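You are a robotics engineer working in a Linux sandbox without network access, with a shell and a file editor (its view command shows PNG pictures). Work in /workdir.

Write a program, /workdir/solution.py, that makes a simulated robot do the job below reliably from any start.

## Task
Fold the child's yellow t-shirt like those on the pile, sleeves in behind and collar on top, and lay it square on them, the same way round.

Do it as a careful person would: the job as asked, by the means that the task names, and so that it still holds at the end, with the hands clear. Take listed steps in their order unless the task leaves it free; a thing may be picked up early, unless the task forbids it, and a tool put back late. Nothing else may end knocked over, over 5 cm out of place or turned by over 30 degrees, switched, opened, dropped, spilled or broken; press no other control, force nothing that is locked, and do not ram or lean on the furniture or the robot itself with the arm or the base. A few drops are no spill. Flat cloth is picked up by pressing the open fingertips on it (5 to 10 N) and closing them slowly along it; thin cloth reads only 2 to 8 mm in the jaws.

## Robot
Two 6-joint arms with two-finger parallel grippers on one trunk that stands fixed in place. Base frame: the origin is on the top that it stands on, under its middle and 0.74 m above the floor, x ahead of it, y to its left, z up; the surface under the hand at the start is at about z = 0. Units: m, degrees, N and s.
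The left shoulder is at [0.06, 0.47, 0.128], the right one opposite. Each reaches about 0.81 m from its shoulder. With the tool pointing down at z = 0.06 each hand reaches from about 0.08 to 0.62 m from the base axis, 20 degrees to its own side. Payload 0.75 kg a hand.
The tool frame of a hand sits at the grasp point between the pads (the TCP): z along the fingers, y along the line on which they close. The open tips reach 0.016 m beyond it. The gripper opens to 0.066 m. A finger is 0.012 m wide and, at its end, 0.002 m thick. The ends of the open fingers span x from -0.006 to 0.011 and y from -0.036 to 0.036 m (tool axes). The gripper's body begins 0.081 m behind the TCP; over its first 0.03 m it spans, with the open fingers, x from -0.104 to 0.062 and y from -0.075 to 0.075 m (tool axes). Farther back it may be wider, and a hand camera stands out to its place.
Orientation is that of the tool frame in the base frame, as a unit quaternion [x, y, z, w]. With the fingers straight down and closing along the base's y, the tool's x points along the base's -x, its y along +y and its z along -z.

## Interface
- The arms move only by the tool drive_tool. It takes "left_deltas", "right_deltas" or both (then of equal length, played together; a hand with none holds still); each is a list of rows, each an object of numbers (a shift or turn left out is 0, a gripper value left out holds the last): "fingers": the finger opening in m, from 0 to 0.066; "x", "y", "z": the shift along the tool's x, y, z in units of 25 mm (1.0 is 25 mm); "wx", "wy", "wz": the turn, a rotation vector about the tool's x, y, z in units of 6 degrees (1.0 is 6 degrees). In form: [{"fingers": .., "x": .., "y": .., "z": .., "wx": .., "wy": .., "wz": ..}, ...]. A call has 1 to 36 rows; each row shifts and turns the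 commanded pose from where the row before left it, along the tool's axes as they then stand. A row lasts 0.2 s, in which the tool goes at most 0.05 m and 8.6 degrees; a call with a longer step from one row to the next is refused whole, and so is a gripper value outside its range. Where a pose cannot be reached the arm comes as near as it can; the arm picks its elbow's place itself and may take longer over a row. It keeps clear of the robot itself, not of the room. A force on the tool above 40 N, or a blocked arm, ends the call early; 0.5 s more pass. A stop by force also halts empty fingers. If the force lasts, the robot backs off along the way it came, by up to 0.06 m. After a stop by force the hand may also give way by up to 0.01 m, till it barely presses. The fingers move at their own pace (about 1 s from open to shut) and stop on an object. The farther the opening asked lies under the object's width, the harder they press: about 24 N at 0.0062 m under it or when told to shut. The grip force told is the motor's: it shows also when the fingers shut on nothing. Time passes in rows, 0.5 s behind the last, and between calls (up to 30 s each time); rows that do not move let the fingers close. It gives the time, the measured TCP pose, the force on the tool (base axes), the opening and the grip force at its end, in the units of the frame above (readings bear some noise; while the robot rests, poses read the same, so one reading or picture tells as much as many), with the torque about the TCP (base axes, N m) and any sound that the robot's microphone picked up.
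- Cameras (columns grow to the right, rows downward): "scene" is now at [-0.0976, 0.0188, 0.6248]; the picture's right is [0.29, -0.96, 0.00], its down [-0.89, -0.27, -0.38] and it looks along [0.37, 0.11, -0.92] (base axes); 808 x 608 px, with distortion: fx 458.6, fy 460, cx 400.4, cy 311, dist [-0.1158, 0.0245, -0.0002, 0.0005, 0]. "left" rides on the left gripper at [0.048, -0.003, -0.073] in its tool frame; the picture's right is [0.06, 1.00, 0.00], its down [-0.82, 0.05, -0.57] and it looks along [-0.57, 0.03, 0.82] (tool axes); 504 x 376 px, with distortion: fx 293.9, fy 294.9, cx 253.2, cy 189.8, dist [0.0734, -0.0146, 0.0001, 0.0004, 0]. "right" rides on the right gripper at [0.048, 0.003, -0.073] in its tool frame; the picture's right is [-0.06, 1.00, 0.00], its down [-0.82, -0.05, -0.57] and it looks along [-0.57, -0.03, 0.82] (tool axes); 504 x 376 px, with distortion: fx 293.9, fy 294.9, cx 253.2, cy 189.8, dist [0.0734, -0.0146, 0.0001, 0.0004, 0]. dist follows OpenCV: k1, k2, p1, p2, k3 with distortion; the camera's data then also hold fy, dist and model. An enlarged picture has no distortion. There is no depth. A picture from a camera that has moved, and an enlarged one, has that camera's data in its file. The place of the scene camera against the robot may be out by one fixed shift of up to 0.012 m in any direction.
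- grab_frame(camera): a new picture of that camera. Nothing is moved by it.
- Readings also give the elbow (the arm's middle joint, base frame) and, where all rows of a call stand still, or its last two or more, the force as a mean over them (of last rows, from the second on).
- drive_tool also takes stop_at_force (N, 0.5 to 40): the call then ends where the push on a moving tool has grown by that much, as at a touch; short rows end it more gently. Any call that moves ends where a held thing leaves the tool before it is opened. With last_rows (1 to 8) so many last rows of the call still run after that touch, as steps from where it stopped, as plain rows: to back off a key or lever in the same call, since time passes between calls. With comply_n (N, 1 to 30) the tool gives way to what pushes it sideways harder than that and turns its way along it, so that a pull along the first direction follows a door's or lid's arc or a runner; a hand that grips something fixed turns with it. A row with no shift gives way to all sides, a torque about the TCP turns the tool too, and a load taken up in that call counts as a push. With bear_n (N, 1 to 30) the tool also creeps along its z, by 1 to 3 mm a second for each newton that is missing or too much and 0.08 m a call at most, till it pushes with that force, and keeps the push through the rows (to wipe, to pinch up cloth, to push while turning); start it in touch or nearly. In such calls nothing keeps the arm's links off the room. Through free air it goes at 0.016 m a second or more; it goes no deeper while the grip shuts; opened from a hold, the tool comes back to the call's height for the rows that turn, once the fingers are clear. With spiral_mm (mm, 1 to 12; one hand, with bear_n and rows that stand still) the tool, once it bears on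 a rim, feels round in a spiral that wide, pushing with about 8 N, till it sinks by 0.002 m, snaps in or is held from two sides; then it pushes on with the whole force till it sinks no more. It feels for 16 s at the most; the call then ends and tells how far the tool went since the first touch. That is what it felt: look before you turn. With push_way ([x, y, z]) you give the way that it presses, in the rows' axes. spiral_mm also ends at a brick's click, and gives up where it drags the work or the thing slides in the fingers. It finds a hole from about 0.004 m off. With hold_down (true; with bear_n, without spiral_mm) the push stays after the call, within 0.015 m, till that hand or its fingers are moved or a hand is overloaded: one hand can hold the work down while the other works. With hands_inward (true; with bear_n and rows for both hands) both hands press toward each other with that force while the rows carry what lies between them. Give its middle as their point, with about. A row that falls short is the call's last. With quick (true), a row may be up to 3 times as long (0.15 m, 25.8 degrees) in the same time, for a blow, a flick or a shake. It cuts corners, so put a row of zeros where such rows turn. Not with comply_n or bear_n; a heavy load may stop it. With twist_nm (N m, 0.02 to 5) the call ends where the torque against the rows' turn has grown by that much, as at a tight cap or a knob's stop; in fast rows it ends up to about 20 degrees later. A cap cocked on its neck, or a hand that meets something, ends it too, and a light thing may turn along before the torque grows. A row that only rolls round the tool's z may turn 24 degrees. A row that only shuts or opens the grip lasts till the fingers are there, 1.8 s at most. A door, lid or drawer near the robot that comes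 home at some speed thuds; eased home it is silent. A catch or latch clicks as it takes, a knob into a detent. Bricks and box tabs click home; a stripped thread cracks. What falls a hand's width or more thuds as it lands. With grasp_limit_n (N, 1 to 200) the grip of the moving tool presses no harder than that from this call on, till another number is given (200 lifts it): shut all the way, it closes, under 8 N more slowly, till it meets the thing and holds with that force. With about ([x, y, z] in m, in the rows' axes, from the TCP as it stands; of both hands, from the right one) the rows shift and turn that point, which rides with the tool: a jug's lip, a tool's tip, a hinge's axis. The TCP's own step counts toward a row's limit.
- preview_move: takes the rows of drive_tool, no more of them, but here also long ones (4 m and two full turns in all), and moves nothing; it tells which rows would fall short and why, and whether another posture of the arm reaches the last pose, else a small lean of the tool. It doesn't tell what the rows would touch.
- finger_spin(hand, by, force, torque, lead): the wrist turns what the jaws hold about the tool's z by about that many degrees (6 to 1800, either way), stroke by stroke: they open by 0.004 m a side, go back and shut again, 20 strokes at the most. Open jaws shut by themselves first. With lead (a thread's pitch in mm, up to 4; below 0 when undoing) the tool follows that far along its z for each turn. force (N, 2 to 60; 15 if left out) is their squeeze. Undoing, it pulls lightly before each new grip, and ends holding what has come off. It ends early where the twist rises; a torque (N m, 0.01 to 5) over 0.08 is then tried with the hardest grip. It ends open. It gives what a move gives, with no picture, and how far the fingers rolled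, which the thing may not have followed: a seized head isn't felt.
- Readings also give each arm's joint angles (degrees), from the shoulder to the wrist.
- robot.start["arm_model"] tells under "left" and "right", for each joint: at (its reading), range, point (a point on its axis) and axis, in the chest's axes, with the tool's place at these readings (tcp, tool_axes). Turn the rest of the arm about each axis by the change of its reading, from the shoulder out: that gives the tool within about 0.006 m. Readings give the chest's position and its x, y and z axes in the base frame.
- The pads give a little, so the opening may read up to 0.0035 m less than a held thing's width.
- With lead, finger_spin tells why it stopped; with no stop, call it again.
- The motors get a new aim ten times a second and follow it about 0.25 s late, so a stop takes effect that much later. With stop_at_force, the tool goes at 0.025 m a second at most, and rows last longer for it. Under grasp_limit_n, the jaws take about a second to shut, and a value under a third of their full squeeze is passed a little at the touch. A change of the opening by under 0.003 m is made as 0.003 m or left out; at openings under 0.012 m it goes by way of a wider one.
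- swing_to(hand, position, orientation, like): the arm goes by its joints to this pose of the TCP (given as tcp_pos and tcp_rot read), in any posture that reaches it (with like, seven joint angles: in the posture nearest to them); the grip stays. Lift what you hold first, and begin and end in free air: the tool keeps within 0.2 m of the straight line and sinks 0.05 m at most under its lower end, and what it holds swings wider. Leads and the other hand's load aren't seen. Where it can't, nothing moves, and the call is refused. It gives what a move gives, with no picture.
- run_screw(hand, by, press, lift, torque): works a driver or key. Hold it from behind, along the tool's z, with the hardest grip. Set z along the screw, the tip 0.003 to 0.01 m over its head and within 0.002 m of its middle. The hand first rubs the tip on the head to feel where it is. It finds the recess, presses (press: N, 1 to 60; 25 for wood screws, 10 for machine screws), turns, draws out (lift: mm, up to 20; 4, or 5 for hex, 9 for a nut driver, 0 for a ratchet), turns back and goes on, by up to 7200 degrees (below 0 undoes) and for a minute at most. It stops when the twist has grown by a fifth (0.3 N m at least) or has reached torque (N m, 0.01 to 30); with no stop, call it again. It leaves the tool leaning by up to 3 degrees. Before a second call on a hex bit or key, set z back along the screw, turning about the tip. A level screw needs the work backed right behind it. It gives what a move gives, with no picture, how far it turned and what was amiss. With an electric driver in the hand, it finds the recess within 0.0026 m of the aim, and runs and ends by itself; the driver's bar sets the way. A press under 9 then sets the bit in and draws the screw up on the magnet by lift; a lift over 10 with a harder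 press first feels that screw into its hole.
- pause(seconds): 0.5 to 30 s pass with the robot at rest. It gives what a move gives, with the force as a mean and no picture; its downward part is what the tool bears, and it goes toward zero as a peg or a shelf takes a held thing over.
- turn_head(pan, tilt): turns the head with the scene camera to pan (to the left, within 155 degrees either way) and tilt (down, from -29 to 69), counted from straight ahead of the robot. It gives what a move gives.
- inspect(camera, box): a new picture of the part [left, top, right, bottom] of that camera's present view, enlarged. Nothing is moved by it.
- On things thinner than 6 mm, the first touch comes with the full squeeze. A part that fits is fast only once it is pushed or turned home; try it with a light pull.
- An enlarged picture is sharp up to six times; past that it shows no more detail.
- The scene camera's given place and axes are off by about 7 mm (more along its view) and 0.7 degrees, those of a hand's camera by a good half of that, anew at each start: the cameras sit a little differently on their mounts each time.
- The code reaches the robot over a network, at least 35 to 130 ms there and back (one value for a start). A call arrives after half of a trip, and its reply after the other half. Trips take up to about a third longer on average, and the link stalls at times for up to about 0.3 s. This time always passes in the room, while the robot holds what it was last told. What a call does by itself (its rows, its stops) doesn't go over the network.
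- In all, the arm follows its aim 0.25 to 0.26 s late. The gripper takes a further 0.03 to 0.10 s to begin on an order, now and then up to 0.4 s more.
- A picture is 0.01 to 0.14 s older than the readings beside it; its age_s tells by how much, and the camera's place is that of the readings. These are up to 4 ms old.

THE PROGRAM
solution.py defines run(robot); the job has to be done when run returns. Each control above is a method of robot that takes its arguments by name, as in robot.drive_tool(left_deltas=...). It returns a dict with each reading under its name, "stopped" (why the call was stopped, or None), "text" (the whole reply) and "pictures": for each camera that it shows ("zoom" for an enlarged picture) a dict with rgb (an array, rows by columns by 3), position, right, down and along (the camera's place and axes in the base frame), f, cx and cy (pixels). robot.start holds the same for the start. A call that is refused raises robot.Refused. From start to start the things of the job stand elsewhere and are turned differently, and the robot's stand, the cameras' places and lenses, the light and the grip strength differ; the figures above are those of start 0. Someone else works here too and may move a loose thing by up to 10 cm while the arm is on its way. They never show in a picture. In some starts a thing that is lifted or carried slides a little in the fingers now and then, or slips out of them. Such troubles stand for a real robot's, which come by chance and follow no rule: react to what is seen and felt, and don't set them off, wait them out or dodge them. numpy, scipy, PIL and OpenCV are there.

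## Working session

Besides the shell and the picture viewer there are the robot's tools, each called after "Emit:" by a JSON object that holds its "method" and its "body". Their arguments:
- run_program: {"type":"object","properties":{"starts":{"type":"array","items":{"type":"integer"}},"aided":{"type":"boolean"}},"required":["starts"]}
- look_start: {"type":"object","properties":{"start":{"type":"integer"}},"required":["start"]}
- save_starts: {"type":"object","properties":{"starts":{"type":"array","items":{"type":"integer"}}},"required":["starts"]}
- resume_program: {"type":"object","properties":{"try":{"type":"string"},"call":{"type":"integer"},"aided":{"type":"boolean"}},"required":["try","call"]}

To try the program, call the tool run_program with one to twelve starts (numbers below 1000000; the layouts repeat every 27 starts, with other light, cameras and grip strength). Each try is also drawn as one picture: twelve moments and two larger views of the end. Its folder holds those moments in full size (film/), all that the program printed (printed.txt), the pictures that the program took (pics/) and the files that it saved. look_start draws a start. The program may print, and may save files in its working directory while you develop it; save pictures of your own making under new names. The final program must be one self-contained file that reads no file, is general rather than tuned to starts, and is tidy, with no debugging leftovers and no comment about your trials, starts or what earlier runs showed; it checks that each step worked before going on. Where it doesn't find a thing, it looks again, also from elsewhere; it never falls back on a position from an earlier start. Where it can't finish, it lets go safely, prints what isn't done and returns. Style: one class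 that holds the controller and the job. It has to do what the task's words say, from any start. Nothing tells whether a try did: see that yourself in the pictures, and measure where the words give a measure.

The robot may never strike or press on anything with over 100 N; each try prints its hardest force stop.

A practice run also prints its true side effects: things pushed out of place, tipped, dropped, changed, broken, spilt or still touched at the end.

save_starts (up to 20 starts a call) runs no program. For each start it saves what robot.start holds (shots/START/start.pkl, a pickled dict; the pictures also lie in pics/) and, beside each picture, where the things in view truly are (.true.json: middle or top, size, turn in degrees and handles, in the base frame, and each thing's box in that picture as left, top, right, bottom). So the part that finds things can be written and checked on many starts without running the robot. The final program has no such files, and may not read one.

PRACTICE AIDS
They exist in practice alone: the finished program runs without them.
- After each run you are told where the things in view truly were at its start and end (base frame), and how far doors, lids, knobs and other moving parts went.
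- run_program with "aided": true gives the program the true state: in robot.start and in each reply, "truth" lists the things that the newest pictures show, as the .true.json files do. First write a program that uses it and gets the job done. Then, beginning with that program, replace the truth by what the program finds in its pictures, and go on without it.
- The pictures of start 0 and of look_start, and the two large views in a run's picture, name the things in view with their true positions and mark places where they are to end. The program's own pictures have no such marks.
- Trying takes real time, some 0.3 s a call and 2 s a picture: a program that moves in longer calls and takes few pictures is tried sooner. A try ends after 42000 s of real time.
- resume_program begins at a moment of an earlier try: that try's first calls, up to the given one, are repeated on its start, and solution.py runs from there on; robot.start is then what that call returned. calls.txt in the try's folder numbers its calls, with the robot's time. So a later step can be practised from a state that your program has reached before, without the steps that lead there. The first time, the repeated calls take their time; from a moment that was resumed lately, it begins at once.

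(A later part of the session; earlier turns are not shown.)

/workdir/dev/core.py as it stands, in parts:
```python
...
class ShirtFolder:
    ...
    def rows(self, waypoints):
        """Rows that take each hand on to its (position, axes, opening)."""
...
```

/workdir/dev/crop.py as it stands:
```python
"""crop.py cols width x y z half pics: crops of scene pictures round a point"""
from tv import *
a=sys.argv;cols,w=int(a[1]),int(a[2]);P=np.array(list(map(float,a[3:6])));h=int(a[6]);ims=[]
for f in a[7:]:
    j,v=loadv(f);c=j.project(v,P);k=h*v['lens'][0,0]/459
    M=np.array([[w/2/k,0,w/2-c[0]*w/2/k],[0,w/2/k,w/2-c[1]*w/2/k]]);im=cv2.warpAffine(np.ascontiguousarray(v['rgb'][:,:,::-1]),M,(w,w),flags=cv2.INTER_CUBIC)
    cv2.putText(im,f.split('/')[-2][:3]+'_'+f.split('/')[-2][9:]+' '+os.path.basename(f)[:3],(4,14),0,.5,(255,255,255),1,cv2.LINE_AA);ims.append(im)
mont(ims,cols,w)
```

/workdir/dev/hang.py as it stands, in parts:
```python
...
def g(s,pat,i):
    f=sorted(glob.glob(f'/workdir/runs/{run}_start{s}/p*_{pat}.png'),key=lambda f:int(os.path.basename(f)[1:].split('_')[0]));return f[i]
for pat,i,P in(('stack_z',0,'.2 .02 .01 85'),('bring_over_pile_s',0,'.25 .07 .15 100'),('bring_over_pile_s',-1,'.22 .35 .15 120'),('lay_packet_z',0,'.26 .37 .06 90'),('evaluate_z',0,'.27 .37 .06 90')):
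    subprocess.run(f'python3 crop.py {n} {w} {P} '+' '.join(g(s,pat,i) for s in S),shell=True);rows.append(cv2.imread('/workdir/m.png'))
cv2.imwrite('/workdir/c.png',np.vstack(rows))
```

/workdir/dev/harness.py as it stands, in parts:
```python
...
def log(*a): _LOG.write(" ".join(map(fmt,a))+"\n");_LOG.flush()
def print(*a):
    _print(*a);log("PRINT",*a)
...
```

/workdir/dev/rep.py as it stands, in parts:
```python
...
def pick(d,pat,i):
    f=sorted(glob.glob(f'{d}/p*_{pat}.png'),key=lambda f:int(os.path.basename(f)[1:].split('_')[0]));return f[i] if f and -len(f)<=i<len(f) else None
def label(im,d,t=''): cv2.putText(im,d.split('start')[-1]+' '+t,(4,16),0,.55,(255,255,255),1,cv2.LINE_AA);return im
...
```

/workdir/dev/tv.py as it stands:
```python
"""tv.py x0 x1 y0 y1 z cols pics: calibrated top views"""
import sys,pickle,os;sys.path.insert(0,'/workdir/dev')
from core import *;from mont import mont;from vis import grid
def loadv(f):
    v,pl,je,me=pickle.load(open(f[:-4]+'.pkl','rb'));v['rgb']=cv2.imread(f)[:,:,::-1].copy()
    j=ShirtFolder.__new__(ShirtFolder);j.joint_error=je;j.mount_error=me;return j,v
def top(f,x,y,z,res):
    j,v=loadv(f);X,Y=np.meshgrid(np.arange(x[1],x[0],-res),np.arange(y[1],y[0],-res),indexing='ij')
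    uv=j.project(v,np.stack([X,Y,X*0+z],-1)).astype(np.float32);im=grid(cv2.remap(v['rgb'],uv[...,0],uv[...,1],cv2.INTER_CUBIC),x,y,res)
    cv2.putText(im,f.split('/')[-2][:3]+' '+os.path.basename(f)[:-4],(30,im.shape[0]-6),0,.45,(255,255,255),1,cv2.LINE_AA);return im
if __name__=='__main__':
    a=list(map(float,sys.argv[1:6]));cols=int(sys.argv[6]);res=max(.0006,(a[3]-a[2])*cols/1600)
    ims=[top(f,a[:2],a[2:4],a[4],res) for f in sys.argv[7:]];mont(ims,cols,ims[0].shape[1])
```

```bash
cd /workdir/dev; python3 rep.py 019 sum; for d in ../runs/019_start*; do echo -n "${d##*t} "; grep -E "^(AXIS|SQUARE)" $d/log.txt | tr '\n' ' '; echo; done; python3 rep.py 019 strip && python3 rep.py 019 pack && python3 rep.py 019 over 0 && python3 rep.py 019 end 0
```

```text
27 1 {'INSET': 0.018, 'HEM_SHORT': 0.087} [0.3111, 0.1684, 0.2415] /workd | grips 3.5 3.7 7.0 6.7 7.3 | top [26, 35, 35, 80] | [(348, 144, '-1.6'), (176, 148, '4.1')] | short 0 [] []
     centre [12, -3] corners [[-73, 66], [-76, -60], [81, -71], [89, 60]] neck [-77, 8] 0.25
28 13 {'INSET': 0.018, 'HEM_SHORT': 0.087} [0.3119, 0.1674, 0.2703] /work | grips 2.5 3.4 5.9 5.3 6.2 | top [25, 36, 36, 85] | [(349, 148, '0.7'), (184, 150, '-8.2')] | short 0 [] []
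     centre [5, 7] corners [[-78, -69], [67, -51], [77, 54], [-96, 59]] neck [-73, 26] 0.24
29 13 {'INSET': 0.018, 'HEM_SHORT': 0.087} [0.3171, 0.1572, 0.2801] /work | grips 2.8 2.8 6.0 3.6 7.0 | top [29, 46, 46, 76] | [(350, 143, '1.5'), (183, 142, '5.7')] | short 0 [] []
     centre [23, -2] corners [[-78, 50], [-67, -73], [98, -60], [85, 71]] neck [-71, -11] 0.26
30 6 {'INSET': 0.023, 'HEM_SHORT': 0.092} [0.3731, 0.1858, 0.2043] /workd | grips 2.7 3.0 2.7 3.6 4.4 | top [23, 54, 54, 80] | [(351, 147, '2.4'), (178, 150, '4.6')] | short 0 [] []
     centre [11, -2] corners [[-72, 71], [-74, -64], [78, -69], [79, 66]] neck [-70, 3] 0.25
31 3 {'HEM_Z': 0.05} [0.3232, 0.1422, 0.2508] /workdir/runs/019_start31 | grips 3.4 3.1 4.2 4.2 7.3 | top [22, 49, 49, 76] | [(349, 153, '0.3'), (183, 152, '2.2')] | short 0 [] []
     centre [6, -5] corners [[-80, -77], [66, -72], [77, 68], [-78, 61]] neck [-74, -6] 0.27
32 4 {} [0.3678, 0.1967, 0.2043] /workdir/runs/019_start32 | grips 3.8 3.6 4.0 3.6 6.7 | top [26, 41, 41, 83] | [(348, 145, '-0.5'), (186, 145, '10.9')] | short 0 [] []
     centre [13, -3] corners [[-81, 58], [-67, -76], [81, -52], [86, 52]] neck [-75, -4] 0.25
33 0 {} [0.3765, 0.2418, 0.2046] /workdir/runs/019_start33 | grips 3.4 3.4 4.5 5.0 4.3 | top [26, 45, 45, 86] | [(349, 140, '-1.0'), (187, 149, '-5.2')] | short 0 [] []
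     centre [21, -2] corners [[-82, 58], [-64, -79], [98, -59], [95, 67]] neck [-70, -9] 0.28
34 5 {'INSET': 0.018, 'HEM_SHORT': 0.087} [0.4023, 0.2438, 0.2046] /workd | grips 3.1 3.4 6.0 6.8 6.2 | top [23, 39, 39, 80] | [(350, 145, '-0.3'), (183, 149, '8.4')] | short 0 [] []
     centre [19, 2] corners [[-80, 44], [-46, -89], [90, -45], [76, 81]] neck [-68, -20] 0.26
35 10 {'INSET': 0.023, 'HEM_SHORT': 0.092} [0.3257, 0.1367, 0.2642] /work | grips 3.2 3.1 5.9 6.5 7.4 | top [24, 56, 56, 86] | [(348, 143, '0.3'), (174, 148, '-1.3')] | short 0 [] []
     centre [9, -1] corners [[-74, -60], [81, -67], [79, 65], [-75, 55]] neck [-72, 7] 0.25
36 5 {'INSET': 0.018, 'HEM_SHORT': 0.087} [0.3573, 0.215, 0.2045] /workdi | grips 3.6 3.4 7.2 3.2 3.5 | top [27, 42, 42, 79] | [(350, 145, '1.2'), (186, 148, '4.1')] | short 0 [] []
     centre [10, -3] corners [[-74, -77], [87, -67], [77, 68], [-86, 55]] neck [-82, 1] 0.28
37 12 {} [0.3837, 0.1636, 0.2038] /workdir/runs/019_start37 | grips 2.5 3.5 4.3 4.6 6.6 | top [23, 34, 34, 79] | [(350, 143, '1.3'), (178, 146, '-8.4')] | short 0 [] []
     centre [9, -2] corners [[-85, -56], [68, -66], [84, 63], [-77, 64]] neck [-68, -1] 0.24
38 5 {'INSET': 0.018, 'HEM_SHORT': 0.087} [0.3611, 0.2092, 0.2045] /workd | grips 3.4 3.4 7.4 7.6 6.3 | top [23, 60, 60, 78] | [(349, 146, '-0.4'), (178, 148, '-2.1')] | short 0 [] []
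     centre [14, -1] corners [[-81, 55], [-73, -64], [88, -59], [81, 73]] neck [-80, 5] 0.25
27 AXIS -4.5900 [120  38   0] 0.1327 SQUARE [ 9 -8] SQUARE [7 4] SQUARE [ 1 13] 
28 AXIS -1.1057 [117  28   0] 0.1309 SQUARE [4 2] SQUARE [-7 21] SQUARE [-7  6] 
29 AXIS 1.9197 [122  13   0] 0.1316 SQUARE [-7  0] SQUARE [-4 -8] SQUARE [ -1 -10] 
30 AXIS 4.8072 [123   9   0] 0.1312 SQUARE [-2 -4] SQUARE [-6 -3] SQUARE [-5 -6] 
31 AXIS 1.7200 [119  11   0] 0.1386 SQUARE [-1 -3] 
32 AXIS 0.6660 [120  14   0] 0.1319 SQUARE [18 -3] SQUARE [12  5] SQUARE [11 11] 
33 AXIS -3.9547 [122  42   0] 0.1242 SQUARE [0 2] 
34 AXIS -4.0886 [120  37   0] 0.1288 SQUARE [ 7 -9] SQUARE [ 5 -1] SQUARE [4 4] 
35 AXIS -0.5815 [123  25   0] 0.1307 SQUARE [-9 -6] 
36 AXIS 4.1403 [120  14   0] 0.1298 SQUARE [2 3] SQUARE [ 1 -1] 
37 AXIS -2.2182 [114  36   0] 0.1260 SQUARE [-6 23] SQUARE [-9  8] SQUARE [-1  3] 
38 AXIS 0.4181 [119  17   0] 0.1379 SQUARE [-1  4] SQUARE [-5 13] SQUARE [-3  3] 
```

View /workdir/m_pack.png

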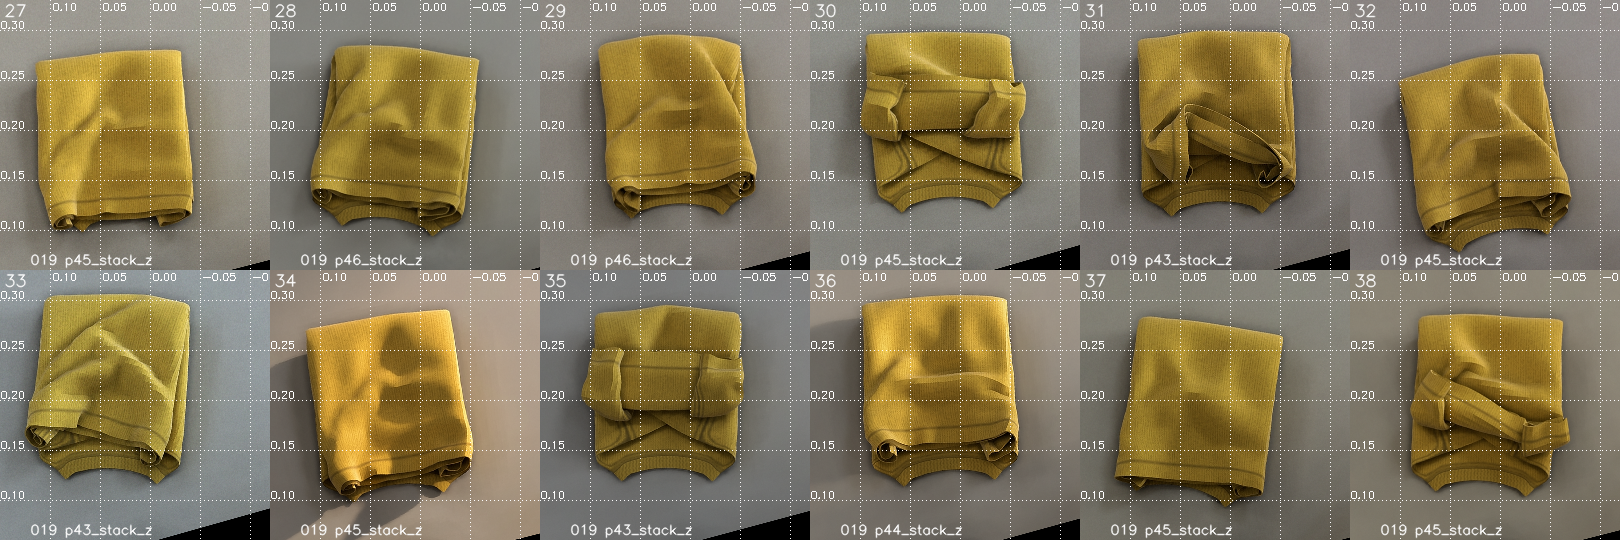

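View /workdir/m_over.png

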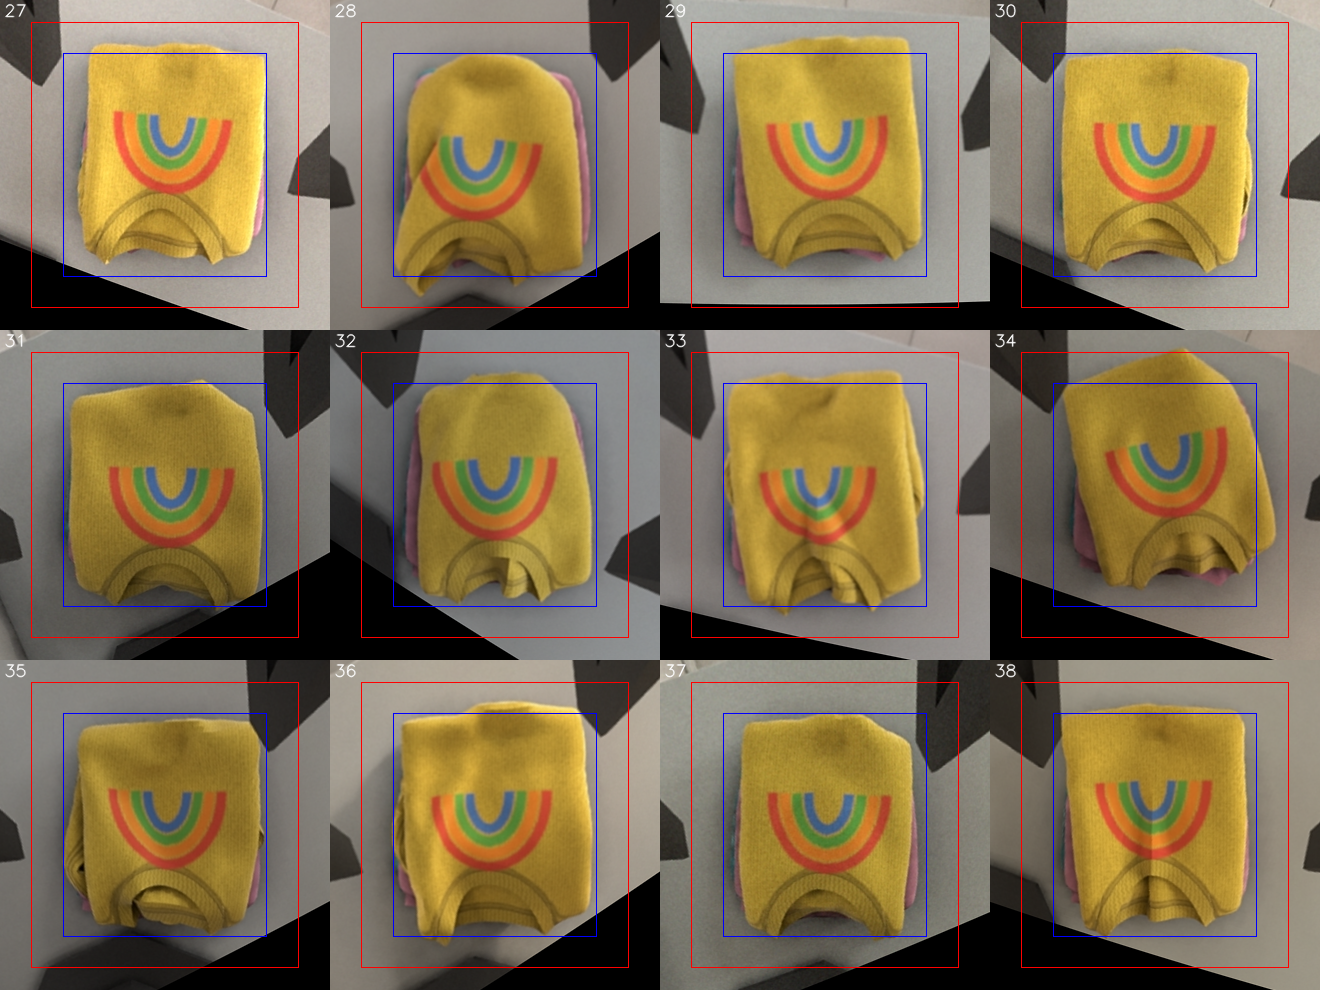

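```bash
cd /workdir/dev && cat > st.py <<'E'
"""st.py run pattern,pattern.. starts..: top views of stages; pattern:index"""
import glob;from tv import *
run,pats,starts=sys.argv[1],sys.argv[2].split(','),sys.argv[3:];ims=[]
def pick(d,pat,i):
    f=sorted(glob.glob(f'{d}/p*_{pat}.png'),key=lambda f:int(os.path.basename(f)[1:].split('_')[0]));return f[i] if f and -len(f)<=i<len(f) else None
for p in pats:
    for s in starts:
        n,i=p.split(':');f=pick(f'/workdir/runs/{run}_start{s}',n,int(i));x=(.04,.47) if 'T' in os.environ.get('T','') or n in('lay_hem_z',) or p=='fold_in_half_z:0' else (.06,.34)
        im=top(f,x,(-.11,.15),.01,.00098) if f else np.zeros((10,266,3),np.uint8)
        cv2.putText(im,s,(100,30),0,.6,(255,255,255),2);ims.append(im)
n=len(starts);rows=[]
for k in range(0,len(ims),n):
    h=max(i.shape[0] for i in ims[k:k+n]);rows.append(np.hstack([np.pad(i,((0,h-i.shape[0]),(0,266-i.shape[1]),(0,0))) for i in ims[k:k+n]]))
cv2.imwrite('/workdir/m.png',np.vstack(rows))
E
python3 st.py 019 fold_in_half_z:0,lay_hem_z:0,square_fold_z:0 27 32 37 30 36 33; for s in 27 32 37 30 36 33; do echo $s; grep -E " (take_hem|lay_hem|shut) " ../runs/019_start$s/log.txt | sed -n 3,8p | cut -d' ' -f2,3,6- ; done
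```

```text
27
shut l [403  72   3] e [ 2 -3  7] F [3.0, -1.7, 8.2] op 7.0 
shut r [401 -36   2] e [3 6 6] F [4.7, 4.6, 8.9] op 6.7 
take_hem l [438  78  14] e [-4 -4  2] F [-8.6, 4.4, 1.1] op 7.0 
take_hem r [433 -45  15] e [-5  6  3] F [-9.6, -6.7, 0.1] op 6.5 
lay_hem l [215  95  42] e [ 3 -2  2] F [1.4, -1.4, 3.6] op 6.7 
lay_hem r [202 -34  40] e [1 1 0] F [1.4, 3.5, 3.0] op 6.5 
32
shut l [399  76   1] e [ 0 -3  5] F [-0.1, 0.6, 6.8] op 4.0 
shut r [399 -33   2] e [1 4 6] F [3.2, 4.1, 10.9] op 3.6 
take_hem l [444  84  13] e [-2 -3  1] F [-9.8, 5.8, 0.3] op 4.0 
take_hem r [447 -46  16] e [ 2 -1  4] F [-8.2, -7.4, 0.1] op 3.4 
lay_hem l [204  82  41] e [2 0 1] F [1.1, -1.7, 3.1] op 4.0 
lay_hem r [206 -51  40] e [3 0 0] F [2.0, 0.4, 3.8] op 3.4 
37
shut l [398  74   1] e [-1 -4  5] F [-2.5, 1.7, 7.4] op 4.3 
shut r [402 -28   2] e [0 5 6] F [0.6, -0.2, 6.3] op 4.6 
take_hem l [441  81  14] e [-5 -6  2] F [-8.9, 5.8, 1.2] op 4.1 
take_hem r [443 -33  14] e [-5  6  2] F [-9.5, -6.9, 0.0] op 4.2 
lay_hem l [199  94  42] e [ 2 -2  2] F [1.8, -4.3, 3.8] op 4.1 
lay_hem r [195 -28  42] e [2 3 2] F [1.6, 3.3, 2.5] op 4.3 
30
shut l [393  80   0] e [ 2 -5  4] F [1.2, -1.2, 6.9] op 2.7 
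shut r [399 -28   5] e [3 2 9] F [0.4, 0.4, 8.0] op 3.6 
take_hem l [433  94  12] e [-2 -1  0] F [-7.5, 5.7, 0.0] op 2.7 
take_hem r [439 -31  16] e [-2  5  4] F [-10.3, -8.6, 0.5] op 3.6 
lay_hem l [211  82  43] e [2 0 3] F [2.2, -1.2, 2.3] op 2.7 
lay_hem r [224 -48  40] e [4 0 0] F [1.1, 1.9, 3.2] op 3.6 
36
shut l [404  85   0] e [ 2 -2  4] F [-2.1, 2.8, 6.8] op 7.2 
shut r [407 -23   6] e [ 3  4 10] F [1.6, 0.3, 10.2] op 3.2 
take_hem l [440  93  13] e [-1 -2  1] F [-8.3, 5.6, 0.3] op 3.4 
take_hem r [440 -31  15] e [-3  4  3] F [-10.6, -8.8, -0.7] op 3.2 
lay_hem l [206  85  41] e [4 0 1] F [1.3, -1.4, 3.1] op 3.4 
lay_hem r [215 -46  41] e [ 3 -1  1] F [1.4, 1.3, 3.5] op 3.2 
33
shut l [402  66   4] e [ 1 -5  8] F [-2.1, 2.4, 8.6] op 4.5 
shut r [400 -32   3] e [1 6 7] F [-3.3, -4.6, 9.0] op 5.0 
take_hem l [446  75  13] e [-1 -2  1] F [-9.3, 7.7, 0.8] op 4.3 
take_hem r [444 -43  14] e [-1  4  2] F [-9.4, -8.1, -0.2] op 3.4 
lay_hem l [211 100  41] e [3 1 1] F [1.1, -0.3, 2.8] op 4.3 
lay_hem r [205 -26  40] e [ 5 -1  0] F [0.9, 0.3, 3.5] op 3.2 
```

View /workdir/m.png

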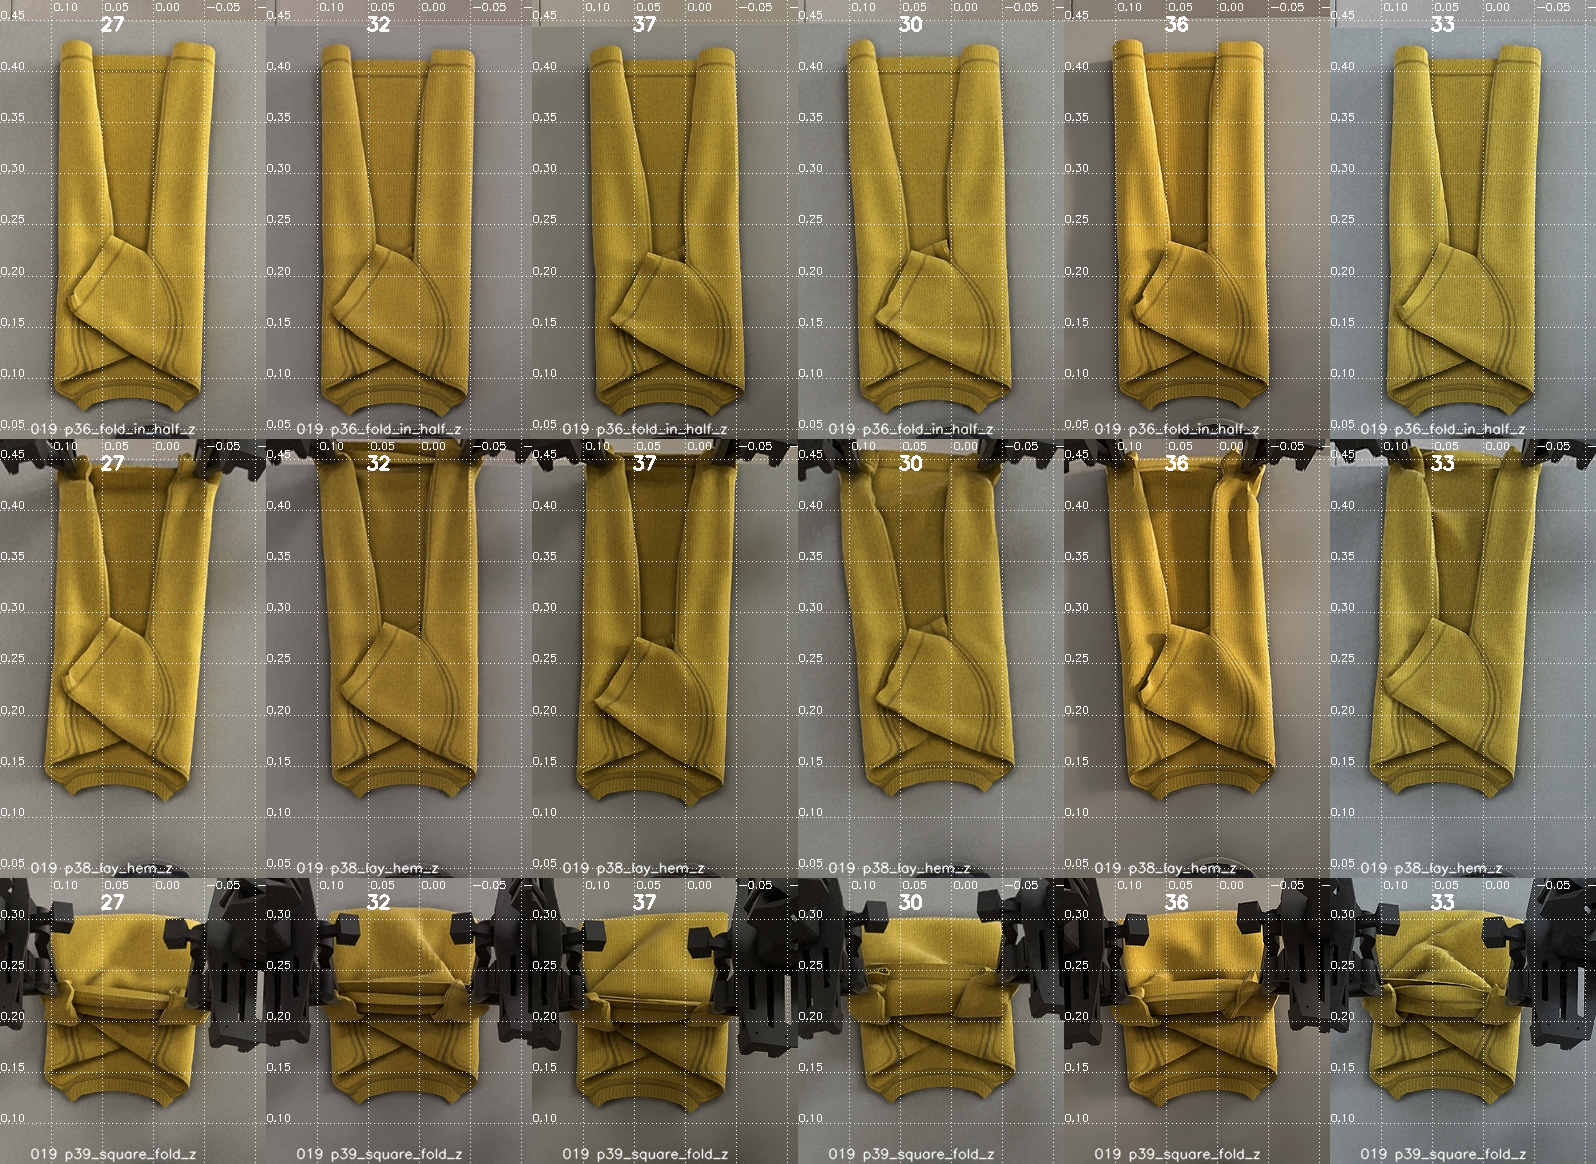

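```bash
cd /workdir/dev && cat hang.py; python3 hang.py 019 34 28 32 31 27; for s in 34 28 32 31 27; do echo $s; grep -E " (take_pack|shut|press) |LAID" ../runs/019_start$s/log.txt | tail -9 | cut -c1-130 ; done
```

```text
import sys,glob,subprocess,cv2,numpy as np,os
run=sys.argv[1];S=sys.argv[2:];rows=[];n=len(S);w=1600//max(n,6)
def g(s,pat,i):
    f=sorted(glob.glob(f'/workdir/runs/{run}_start{s}/p*_{pat}.png'),key=lambda f:int(os.path.basename(f)[1:].split('_')[0]));return f[i]
for pat,i,P in(('stack_z',0,'.2 .02 .01 85'),('bring_over_pile_s',0,'.25 .07 .15 100'),('bring_over_pile_s',-1,'.22 .35 .15 120'),('lay_packet_z',0,'.26 .37 .06 90'),('evaluate_z',0,'.27 .37 .06 90')):
    subprocess.run(f'python3 crop.py {n} {w} {P} '+' '.join(g(s,pat,i) for s in S),shell=True);rows.append(cv2.imread('/workdir/m.png'))
cv2.imwrite('/workdir/c.png',np.vstack(rows))
34
#95 shut l t124 r492 [404  70   1] e [ 1 -2  5] F [-4.3, 4.9, 6.9] op 6.0 
#95 shut r t124 r492 [403 -39   2] e [1 2 6] F [-4.0, -4.3, 5.2] op 6.8 
#116 take_pack l t149 r1020 [265  40   0] e [ 5 -1  4] F [6.1, -3.1, 11.7] op 6.2 
#117 shut l t150 r1033 [265  40   0] e [ 5 -1  4] F [5.8, -3.9, 11.4] op 6.2 
#118 take_pack l t153 r1071 [171  28 216] e [ 0  0 -4] F [1.8, -5.2, -0.9] op 3.4 
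LAID length=0.2058 width=0.1419 jut=0.0152 collar=[199 292   0] end=[390 368   0] ang=21.8 off [-25  -6] collar [-128   -6]
LAID length=0.2085 width=0.1432 jut=0.0171 collar=[214 300   0] end=[408 377   0] ang=21.8 off [-7 -5] collar [-111   -5]
LAID length=0.2054 width=0.1438 jut=0.0193 collar=[235 311   0] end=[425 387   0] ang=21.8 off [15 -2] collar [-87  -2]
LAID length=0.2076 width=0.1446 jut=0.0192 collar=[234 310   0] end=[426 387   0] ang=21.8 off [15 -2] collar [-89  -2]
28
#99 shut l t127 r508 [390  77   1] e [-2 -4  5] F [-3.3, 5.2, 6.8] op 5.9 
#99 shut r t127 r508 [393 -28   6] e [ 0  6 10] F [-1.1, -0.9, 9.8] op 5.3 
#120 take_pack l t152 r819 [266  14   0] e [ 8 -1  4] F [9.7, -11.4, 9.3] op 6.2 
#121 shut l t153 r834 [266  14   0] e [ 8 -1  4] F [9.6, -10.5, 8.5] op 6.2 
#122 take_pack l t155 r882 [170  26 216] e [ 0 -1 -4] F [3.1, -13.1, 4.8] op 3.4 
LAID length=0.1793 width=0.1129 jut=0.0317 collar=[148 400   0] end=[309 320   0] ang=-26.2 off [-24 -10] collar [-114  -10]
LAID length=0.1830 width=0.1179 jut=0.0255 collar=[166 399   0] end=[330 319   0] ang=-26.2 off [-6 -2] collar [-98  -2]
LAID length=0.1822 width=0.1154 jut=0.0281 collar=[174 398   0] end=[337 317   0] ang=-26.2 off [1 0] collar [-90   0]
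LAID length=0.1853 width=0.1103 jut=0.0320 collar=[168 394   0] end=[334 312   0] ang=-26.2 off [-1 -5] collar [-94  -5]
32
#97 shut l t130 r516 [399  76   1] e [ 0 -3  5] F [-0.1, 0.6, 6.8] op 4.0 
#97 shut r t130 r516 [399 -33   2] e [1 4 6] F [3.2, 4.1, 10.9] op 3.6 
#118 take_pack l t156 r837 [252  29   1] e [5 0 5] F [6.6, -2.8, 10.5] op 6.7 
#119 shut l t156 r852 [252  29   1] e [5 0 5] F [6.4, -4.3, 10.9] op 6.7 
#120 take_pack l t160 r904 [158  12 217] e [-1  0 -3] F [0.9, -1.0, -4.0] op 3.6 
LAID length=0.1929 width=0.1292 jut=0.0082 collar=[156 290   0] end=[312 404   0] ang=36.0 off [-23  -8] collar [-119   -8]
LAID length=0.1962 width=0.1288 jut=0.0073 collar=[171 304   0] end=[329 419   0] ang=36.0 off [-1 -5] collar [-99  -5]
LAID length=0.1966 width=0.1284 jut=0.0080 collar=[175 310   0] end=[334 425   0] ang=36.0 off [ 6 -3] collar [-93  -3]
LAID length=0.2006 width=0.1293 jut=0.0088 collar=[175 308   0] end=[337 426   0] ang=36.0 off [ 6 -4] collar [-94  -4]
31
#98 shut r t130 r542 [398 -35   5] e [-4  6  9] F [-2.8, -2.4, 9.5] op 4.2 
#116 press l t154 r764 [282  16  11] e [ 0 -1  6] F [1.6, 0.4, 5.6] op 49.8 
#117 take_pack l t155 r788 [281  17   0] e [5 0 8] F [8.2, -6.6, 9.4] op 7.3 
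#118 shut l t156 r804 [281  17   0] e [5 0 8] F [8.6, -7.2, 8.7] op 7.3 
#119 take_pack l t159 r857 [186  12 217] e [ 0 -1 -3] F [3.5, -15.3, 4.4] op 3.4 
LAID length=0.1721 width=0.1465 jut=0.0083 collar=[180 474   0] end=[335 400   0] ang=-25.6 off [-23   4] collar [-109    4]
LAID length=0.1798 width=0.1485 jut=0.0047 collar=[188 470   0] end=[350 392   0] ang=-25.6 off [-10   3] collar [-100    3]
LAID length=0.1823 width=0.1487 jut=0.0066 collar=[196 465   0] end=[360 386   0] ang=-25.6 off [0 2] collar [-91   2]
LAID length=0.1841 width=0.1504 jut=0.0067 collar=[194 465   0] end=[360 386   0] ang=-25.6 off [-1  2] collar [-93   2]
27
#94 shut l t132 r608 [403  72   3] e [ 2 -3  7] F [3.0, -1.7, 8.2] op 7.0 
#94 shut r t132 r608 [401 -36   2] e [3 6 6] F [4.7, 4.6, 8.9] op 6.7 
#115 take_pack l t157 r943 [258  41   3] e [ 4 -1  7] F [3.4, -1.4, 10.4] op 7.3 
#116 shut l t158 r999 [258  41   3] e [ 4 -1  7] F [4.1, -1.5, 10.4] op 7.3 
#117 take_pack l t161 r1075 [163  36 218] e [-1  0 -2] F [4.3, -13.1, 3.6] op 5.5 
LAID length=0.1728 width=0.1366 jut=0.0066 collar=[191 327   0] end=[350 394   0] ang=23.0 off [-33   5] collar [-119    5]
LAID length=0.1779 width=0.1362 jut=0.0056 collar=[210 333   0] end=[374 402   0] ang=23.0 off [-10   3] collar [-99   3]
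LAID length=0.1792 width=0.1355 jut=0.0054 collar=[222 335   0] end=[387 405   0] ang=23.0 off [2 0] collar [-87   0]
LAID length=0.1861 width=0.1369 jut=0.0055 collar=[220 334   0] end=[391 407   0] ang=23.0 off [4 0] collar [-89   0]
```

View /workdir/c.png

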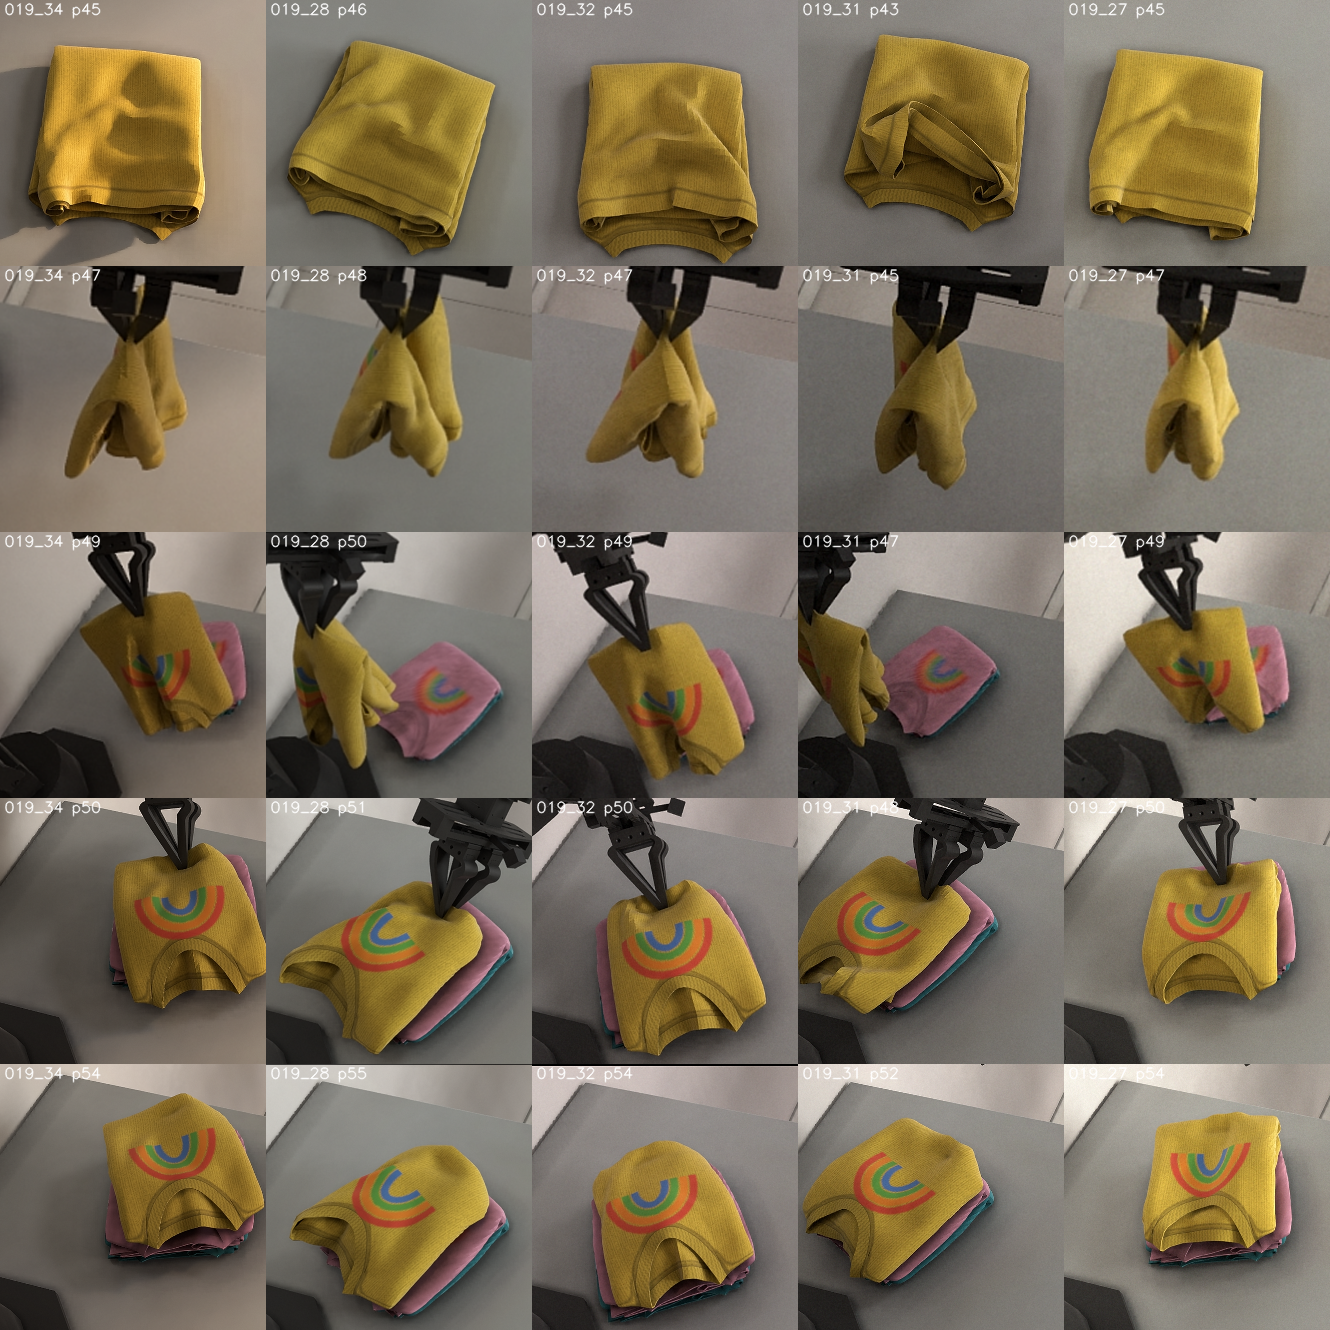

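```bash
cd /workdir/dev && python3 - <<'E'
import glob,re
for run in('017','018','019'):
    for d in sorted(glob.glob(f'/workdir/runs/{run}_start*'),key=lambda d:int(d.split('start')[-1])):
        L=open(d+'/log.txt').read().split('\n')
        i=[k for k,l in enumerate(L) if ' take_pack ' in l]
        if len(i)<2: continue
        pk=[l for l in L[:i[0]] if l.startswith('FOLDED')][-1]
        end=[int(x) for x in re.search(r'end=\[(.*?)\]',pk).group(1).split()]
        f=lambda l:(re.search(r'\[(.*?)\]',l).group(1).split(),re.search(r'F (\[.*?\])',l).group(1),re.search(r'op (\S+)',l).group(1))
        prev=[l for l in L[:i[0]] if l.startswith('#')][-1]
        a,b,c=f(prev),f(L[i[0]]),f(L[i[1]])
        ops=[re.search(r'op (\S+)',l).group(1) for l in L[i[1]:] if re.search(' (bring_ove|lay_packe) ',l)][:5]
        print(run,d.split('start')[-1],'down',int(a[0][0])-end[0],a[0][2],a[1],'shut',int(b[0][0])-end[0],b[0][2],b[1],b[2],'lift',c[2],ops[-1:], re.findall(r"SCOOP.*\}",L[0]))
E
```

```text
017 0 down -16 12 [4.6, -4.8, 7.4] shut -17 1 [8.1, -6.8, 10.5] 6.4 lift 3.5 ['3.4'] []
017 1 down -18 12 [2.4, -2.7, 7.0] shut -11 1 [12.0, -9.1, 8.8] 5.8 lift 3.2 ['3.2'] []
017 3 down -17 8 [4.0, -5.9, 10.5] shut -20 1 [7.2, -7.0, 12.4] 7.4 lift 6.1 ['5.1'] []
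017 4 down -17 10 [1.6, -1.0, 5.9] shut -18 1 [7.0, -6.9, 10.7] 4.7 lift 3.7 ['3.4'] []
017 7 down -17 12 [2.5, -1.4, 7.9] shut -18 3 [7.1, -6.6, 10.9] 4.7 lift 3.5 ['3.5'] []
017 8 down -18 11 [2.1, -3.3, 5.7] shut -20 3 [4.6, -4.9, 10.1] 5.1 lift 3.9 ['3.4'] []
017 9 down -17 10 [0.7, -3.7, 6.0] shut -19 1 [5.5, -5.7, 10.0] 6.0 lift 4.0 ['3.6'] []
017 10 down -17 12 [4.3, -4.7, 7.4] shut -21 1 [7.4, -7.7, 10.7] 5.8 lift 3.6 ['3.2'] []
018 0 down -16 13 [3.4, -2.4, 9.2] shut -19 3 [2.0, 1.3, 9.3] 5.0 lift 3.6 ['3.4'] []
018 1 down -17 13 [2.1, -1.8, 8.6] shut -16 2 [9.0, -7.1, 11.4] 7.0 lift 5.1 ['3.2'] []
018 2 down -17 12 [0.1, 0.2, 7.1] shut -18 1 [4.6, -0.8, 9.4] 6.3 lift 3.6 ['3.6'] []
018 3 down -16 8 [7.1, -8.1, 10.2] shut -18 -2 [7.8, -6.9, 12.0] 7.7 lift 3.5 ['3.2'] []
018 4 down -18 10 [3.9, -3.9, 10.7] shut -19 2 [5.3, -5.4, 13.2] 5.6 lift 5.3 ['5.0'] []
018 5 down -20 11 [3.5, -3.9, 7.9] shut -19 2 [7.1, -7.5, 13.4] 6.8 lift 5.0 ['4.7'] []
018 6 down -15 11 [5.7, -7.0, 10.0] shut -17 1 [8.0, -7.5, 10.0] 7.0 lift 5.3 ['3.3'] []
018 7 down -19 11 [-1.8, 5.4, 8.1] shut -22 3 [6.8, -6.1, 12.6] 6.2 lift 5.1 ['4.7'] []
018 8 down -17 12 [-3.4, 5.6, 6.3] shut -18 3 [6.7, -8.1, 12.8] 4.7 lift 3.9 ['3.4'] []
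018 9 down -16 10 [1.7, -2.8, 7.6] shut -17 0 [7.0, -5.9, 11.6] 6.6 lift 3.6 ['3.4'] []
018 10 down -25 10 [1.0, -1.4, 10.2] shut -25 4 [5.9, -5.6, 14.9] 7.6 lift 6.1 ['6.1'] ["SCOOP_OPEN': 0.06, 'SCOOP_TILT': 20}"]
018 11 down -17 20 [7.9, -6.8, 9.3] shut -21 3 [8.5, -6.9, 10.5] 7.4 lift 4.8 ['4.6'] ["SCOOP_OPEN': 0.06, 'SCOOP_TILT': 40}"]
019 27 down -17 12 [4.1, -2.9, 7.7] shut -20 3 [3.4, -1.4, 10.4] 7.3 lift 5.5 ['5.0'] []
019 28 down -16 11 [2.3, -1.9, 5.5] shut -16 0 [9.7, -11.4, 9.3] 6.2 lift 3.4 ['3.4'] []
019 29 down -17 11 [-1.9, 2.5, 6.9] shut -14 1 [6.8, -4.3, 10.0] 7.0 lift 5.0 ['3.2'] []
019 30 down -16 10 [2.5, -2.6, 7.5] shut -19 0 [6.6, -5.8, 11.4] 5.1 lift 4.0 ['3.6'] []
019 31 down -17 11 [1.6, 0.4, 5.6] shut -18 0 [8.2, -6.6, 9.4] 7.3 lift 3.4 ['3.4'] []
019 32 down -15 11 [2.9, -0.8, 7.6] shut -18 1 [6.6, -2.8, 10.5] 6.7 lift 3.6 ['3.4'] []
019 33 down -17 12 [5.3, -4.6, 9.1] shut -18 3 [5.3, -5.0, 9.0] 4.3 lift 4.2 ['3.8'] []
019 34 down -16 10 [-0.1, 2.5, 7.5] shut -19 0 [6.1, -3.1, 11.7] 6.2 lift 3.4 ['3.4'] []
019 35 down -17 11 [3.8, -4.6, 6.4] shut -20 1 [7.1, -7.1, 11.7] 7.4 lift 4.7 ['4.1'] []
019 36 down -16 9 [1.2, 0.8, 5.9] shut -17 -1 [6.7, -7.7, 10.0] 4.4 lift 3.2 ['3.2'] []
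019 37 down -16 12 [0.8, 0.3, 6.4] shut -18 2 [7.0, -9.4, 9.8] 6.6 lift 4.2 ['3.7'] []
019 38 down -17 12 [1.9, -2.4, 8.0] shut -17 3 [7.9, -8.0, 11.1] 6.3 lift 3.4 ['3.4'] []
```

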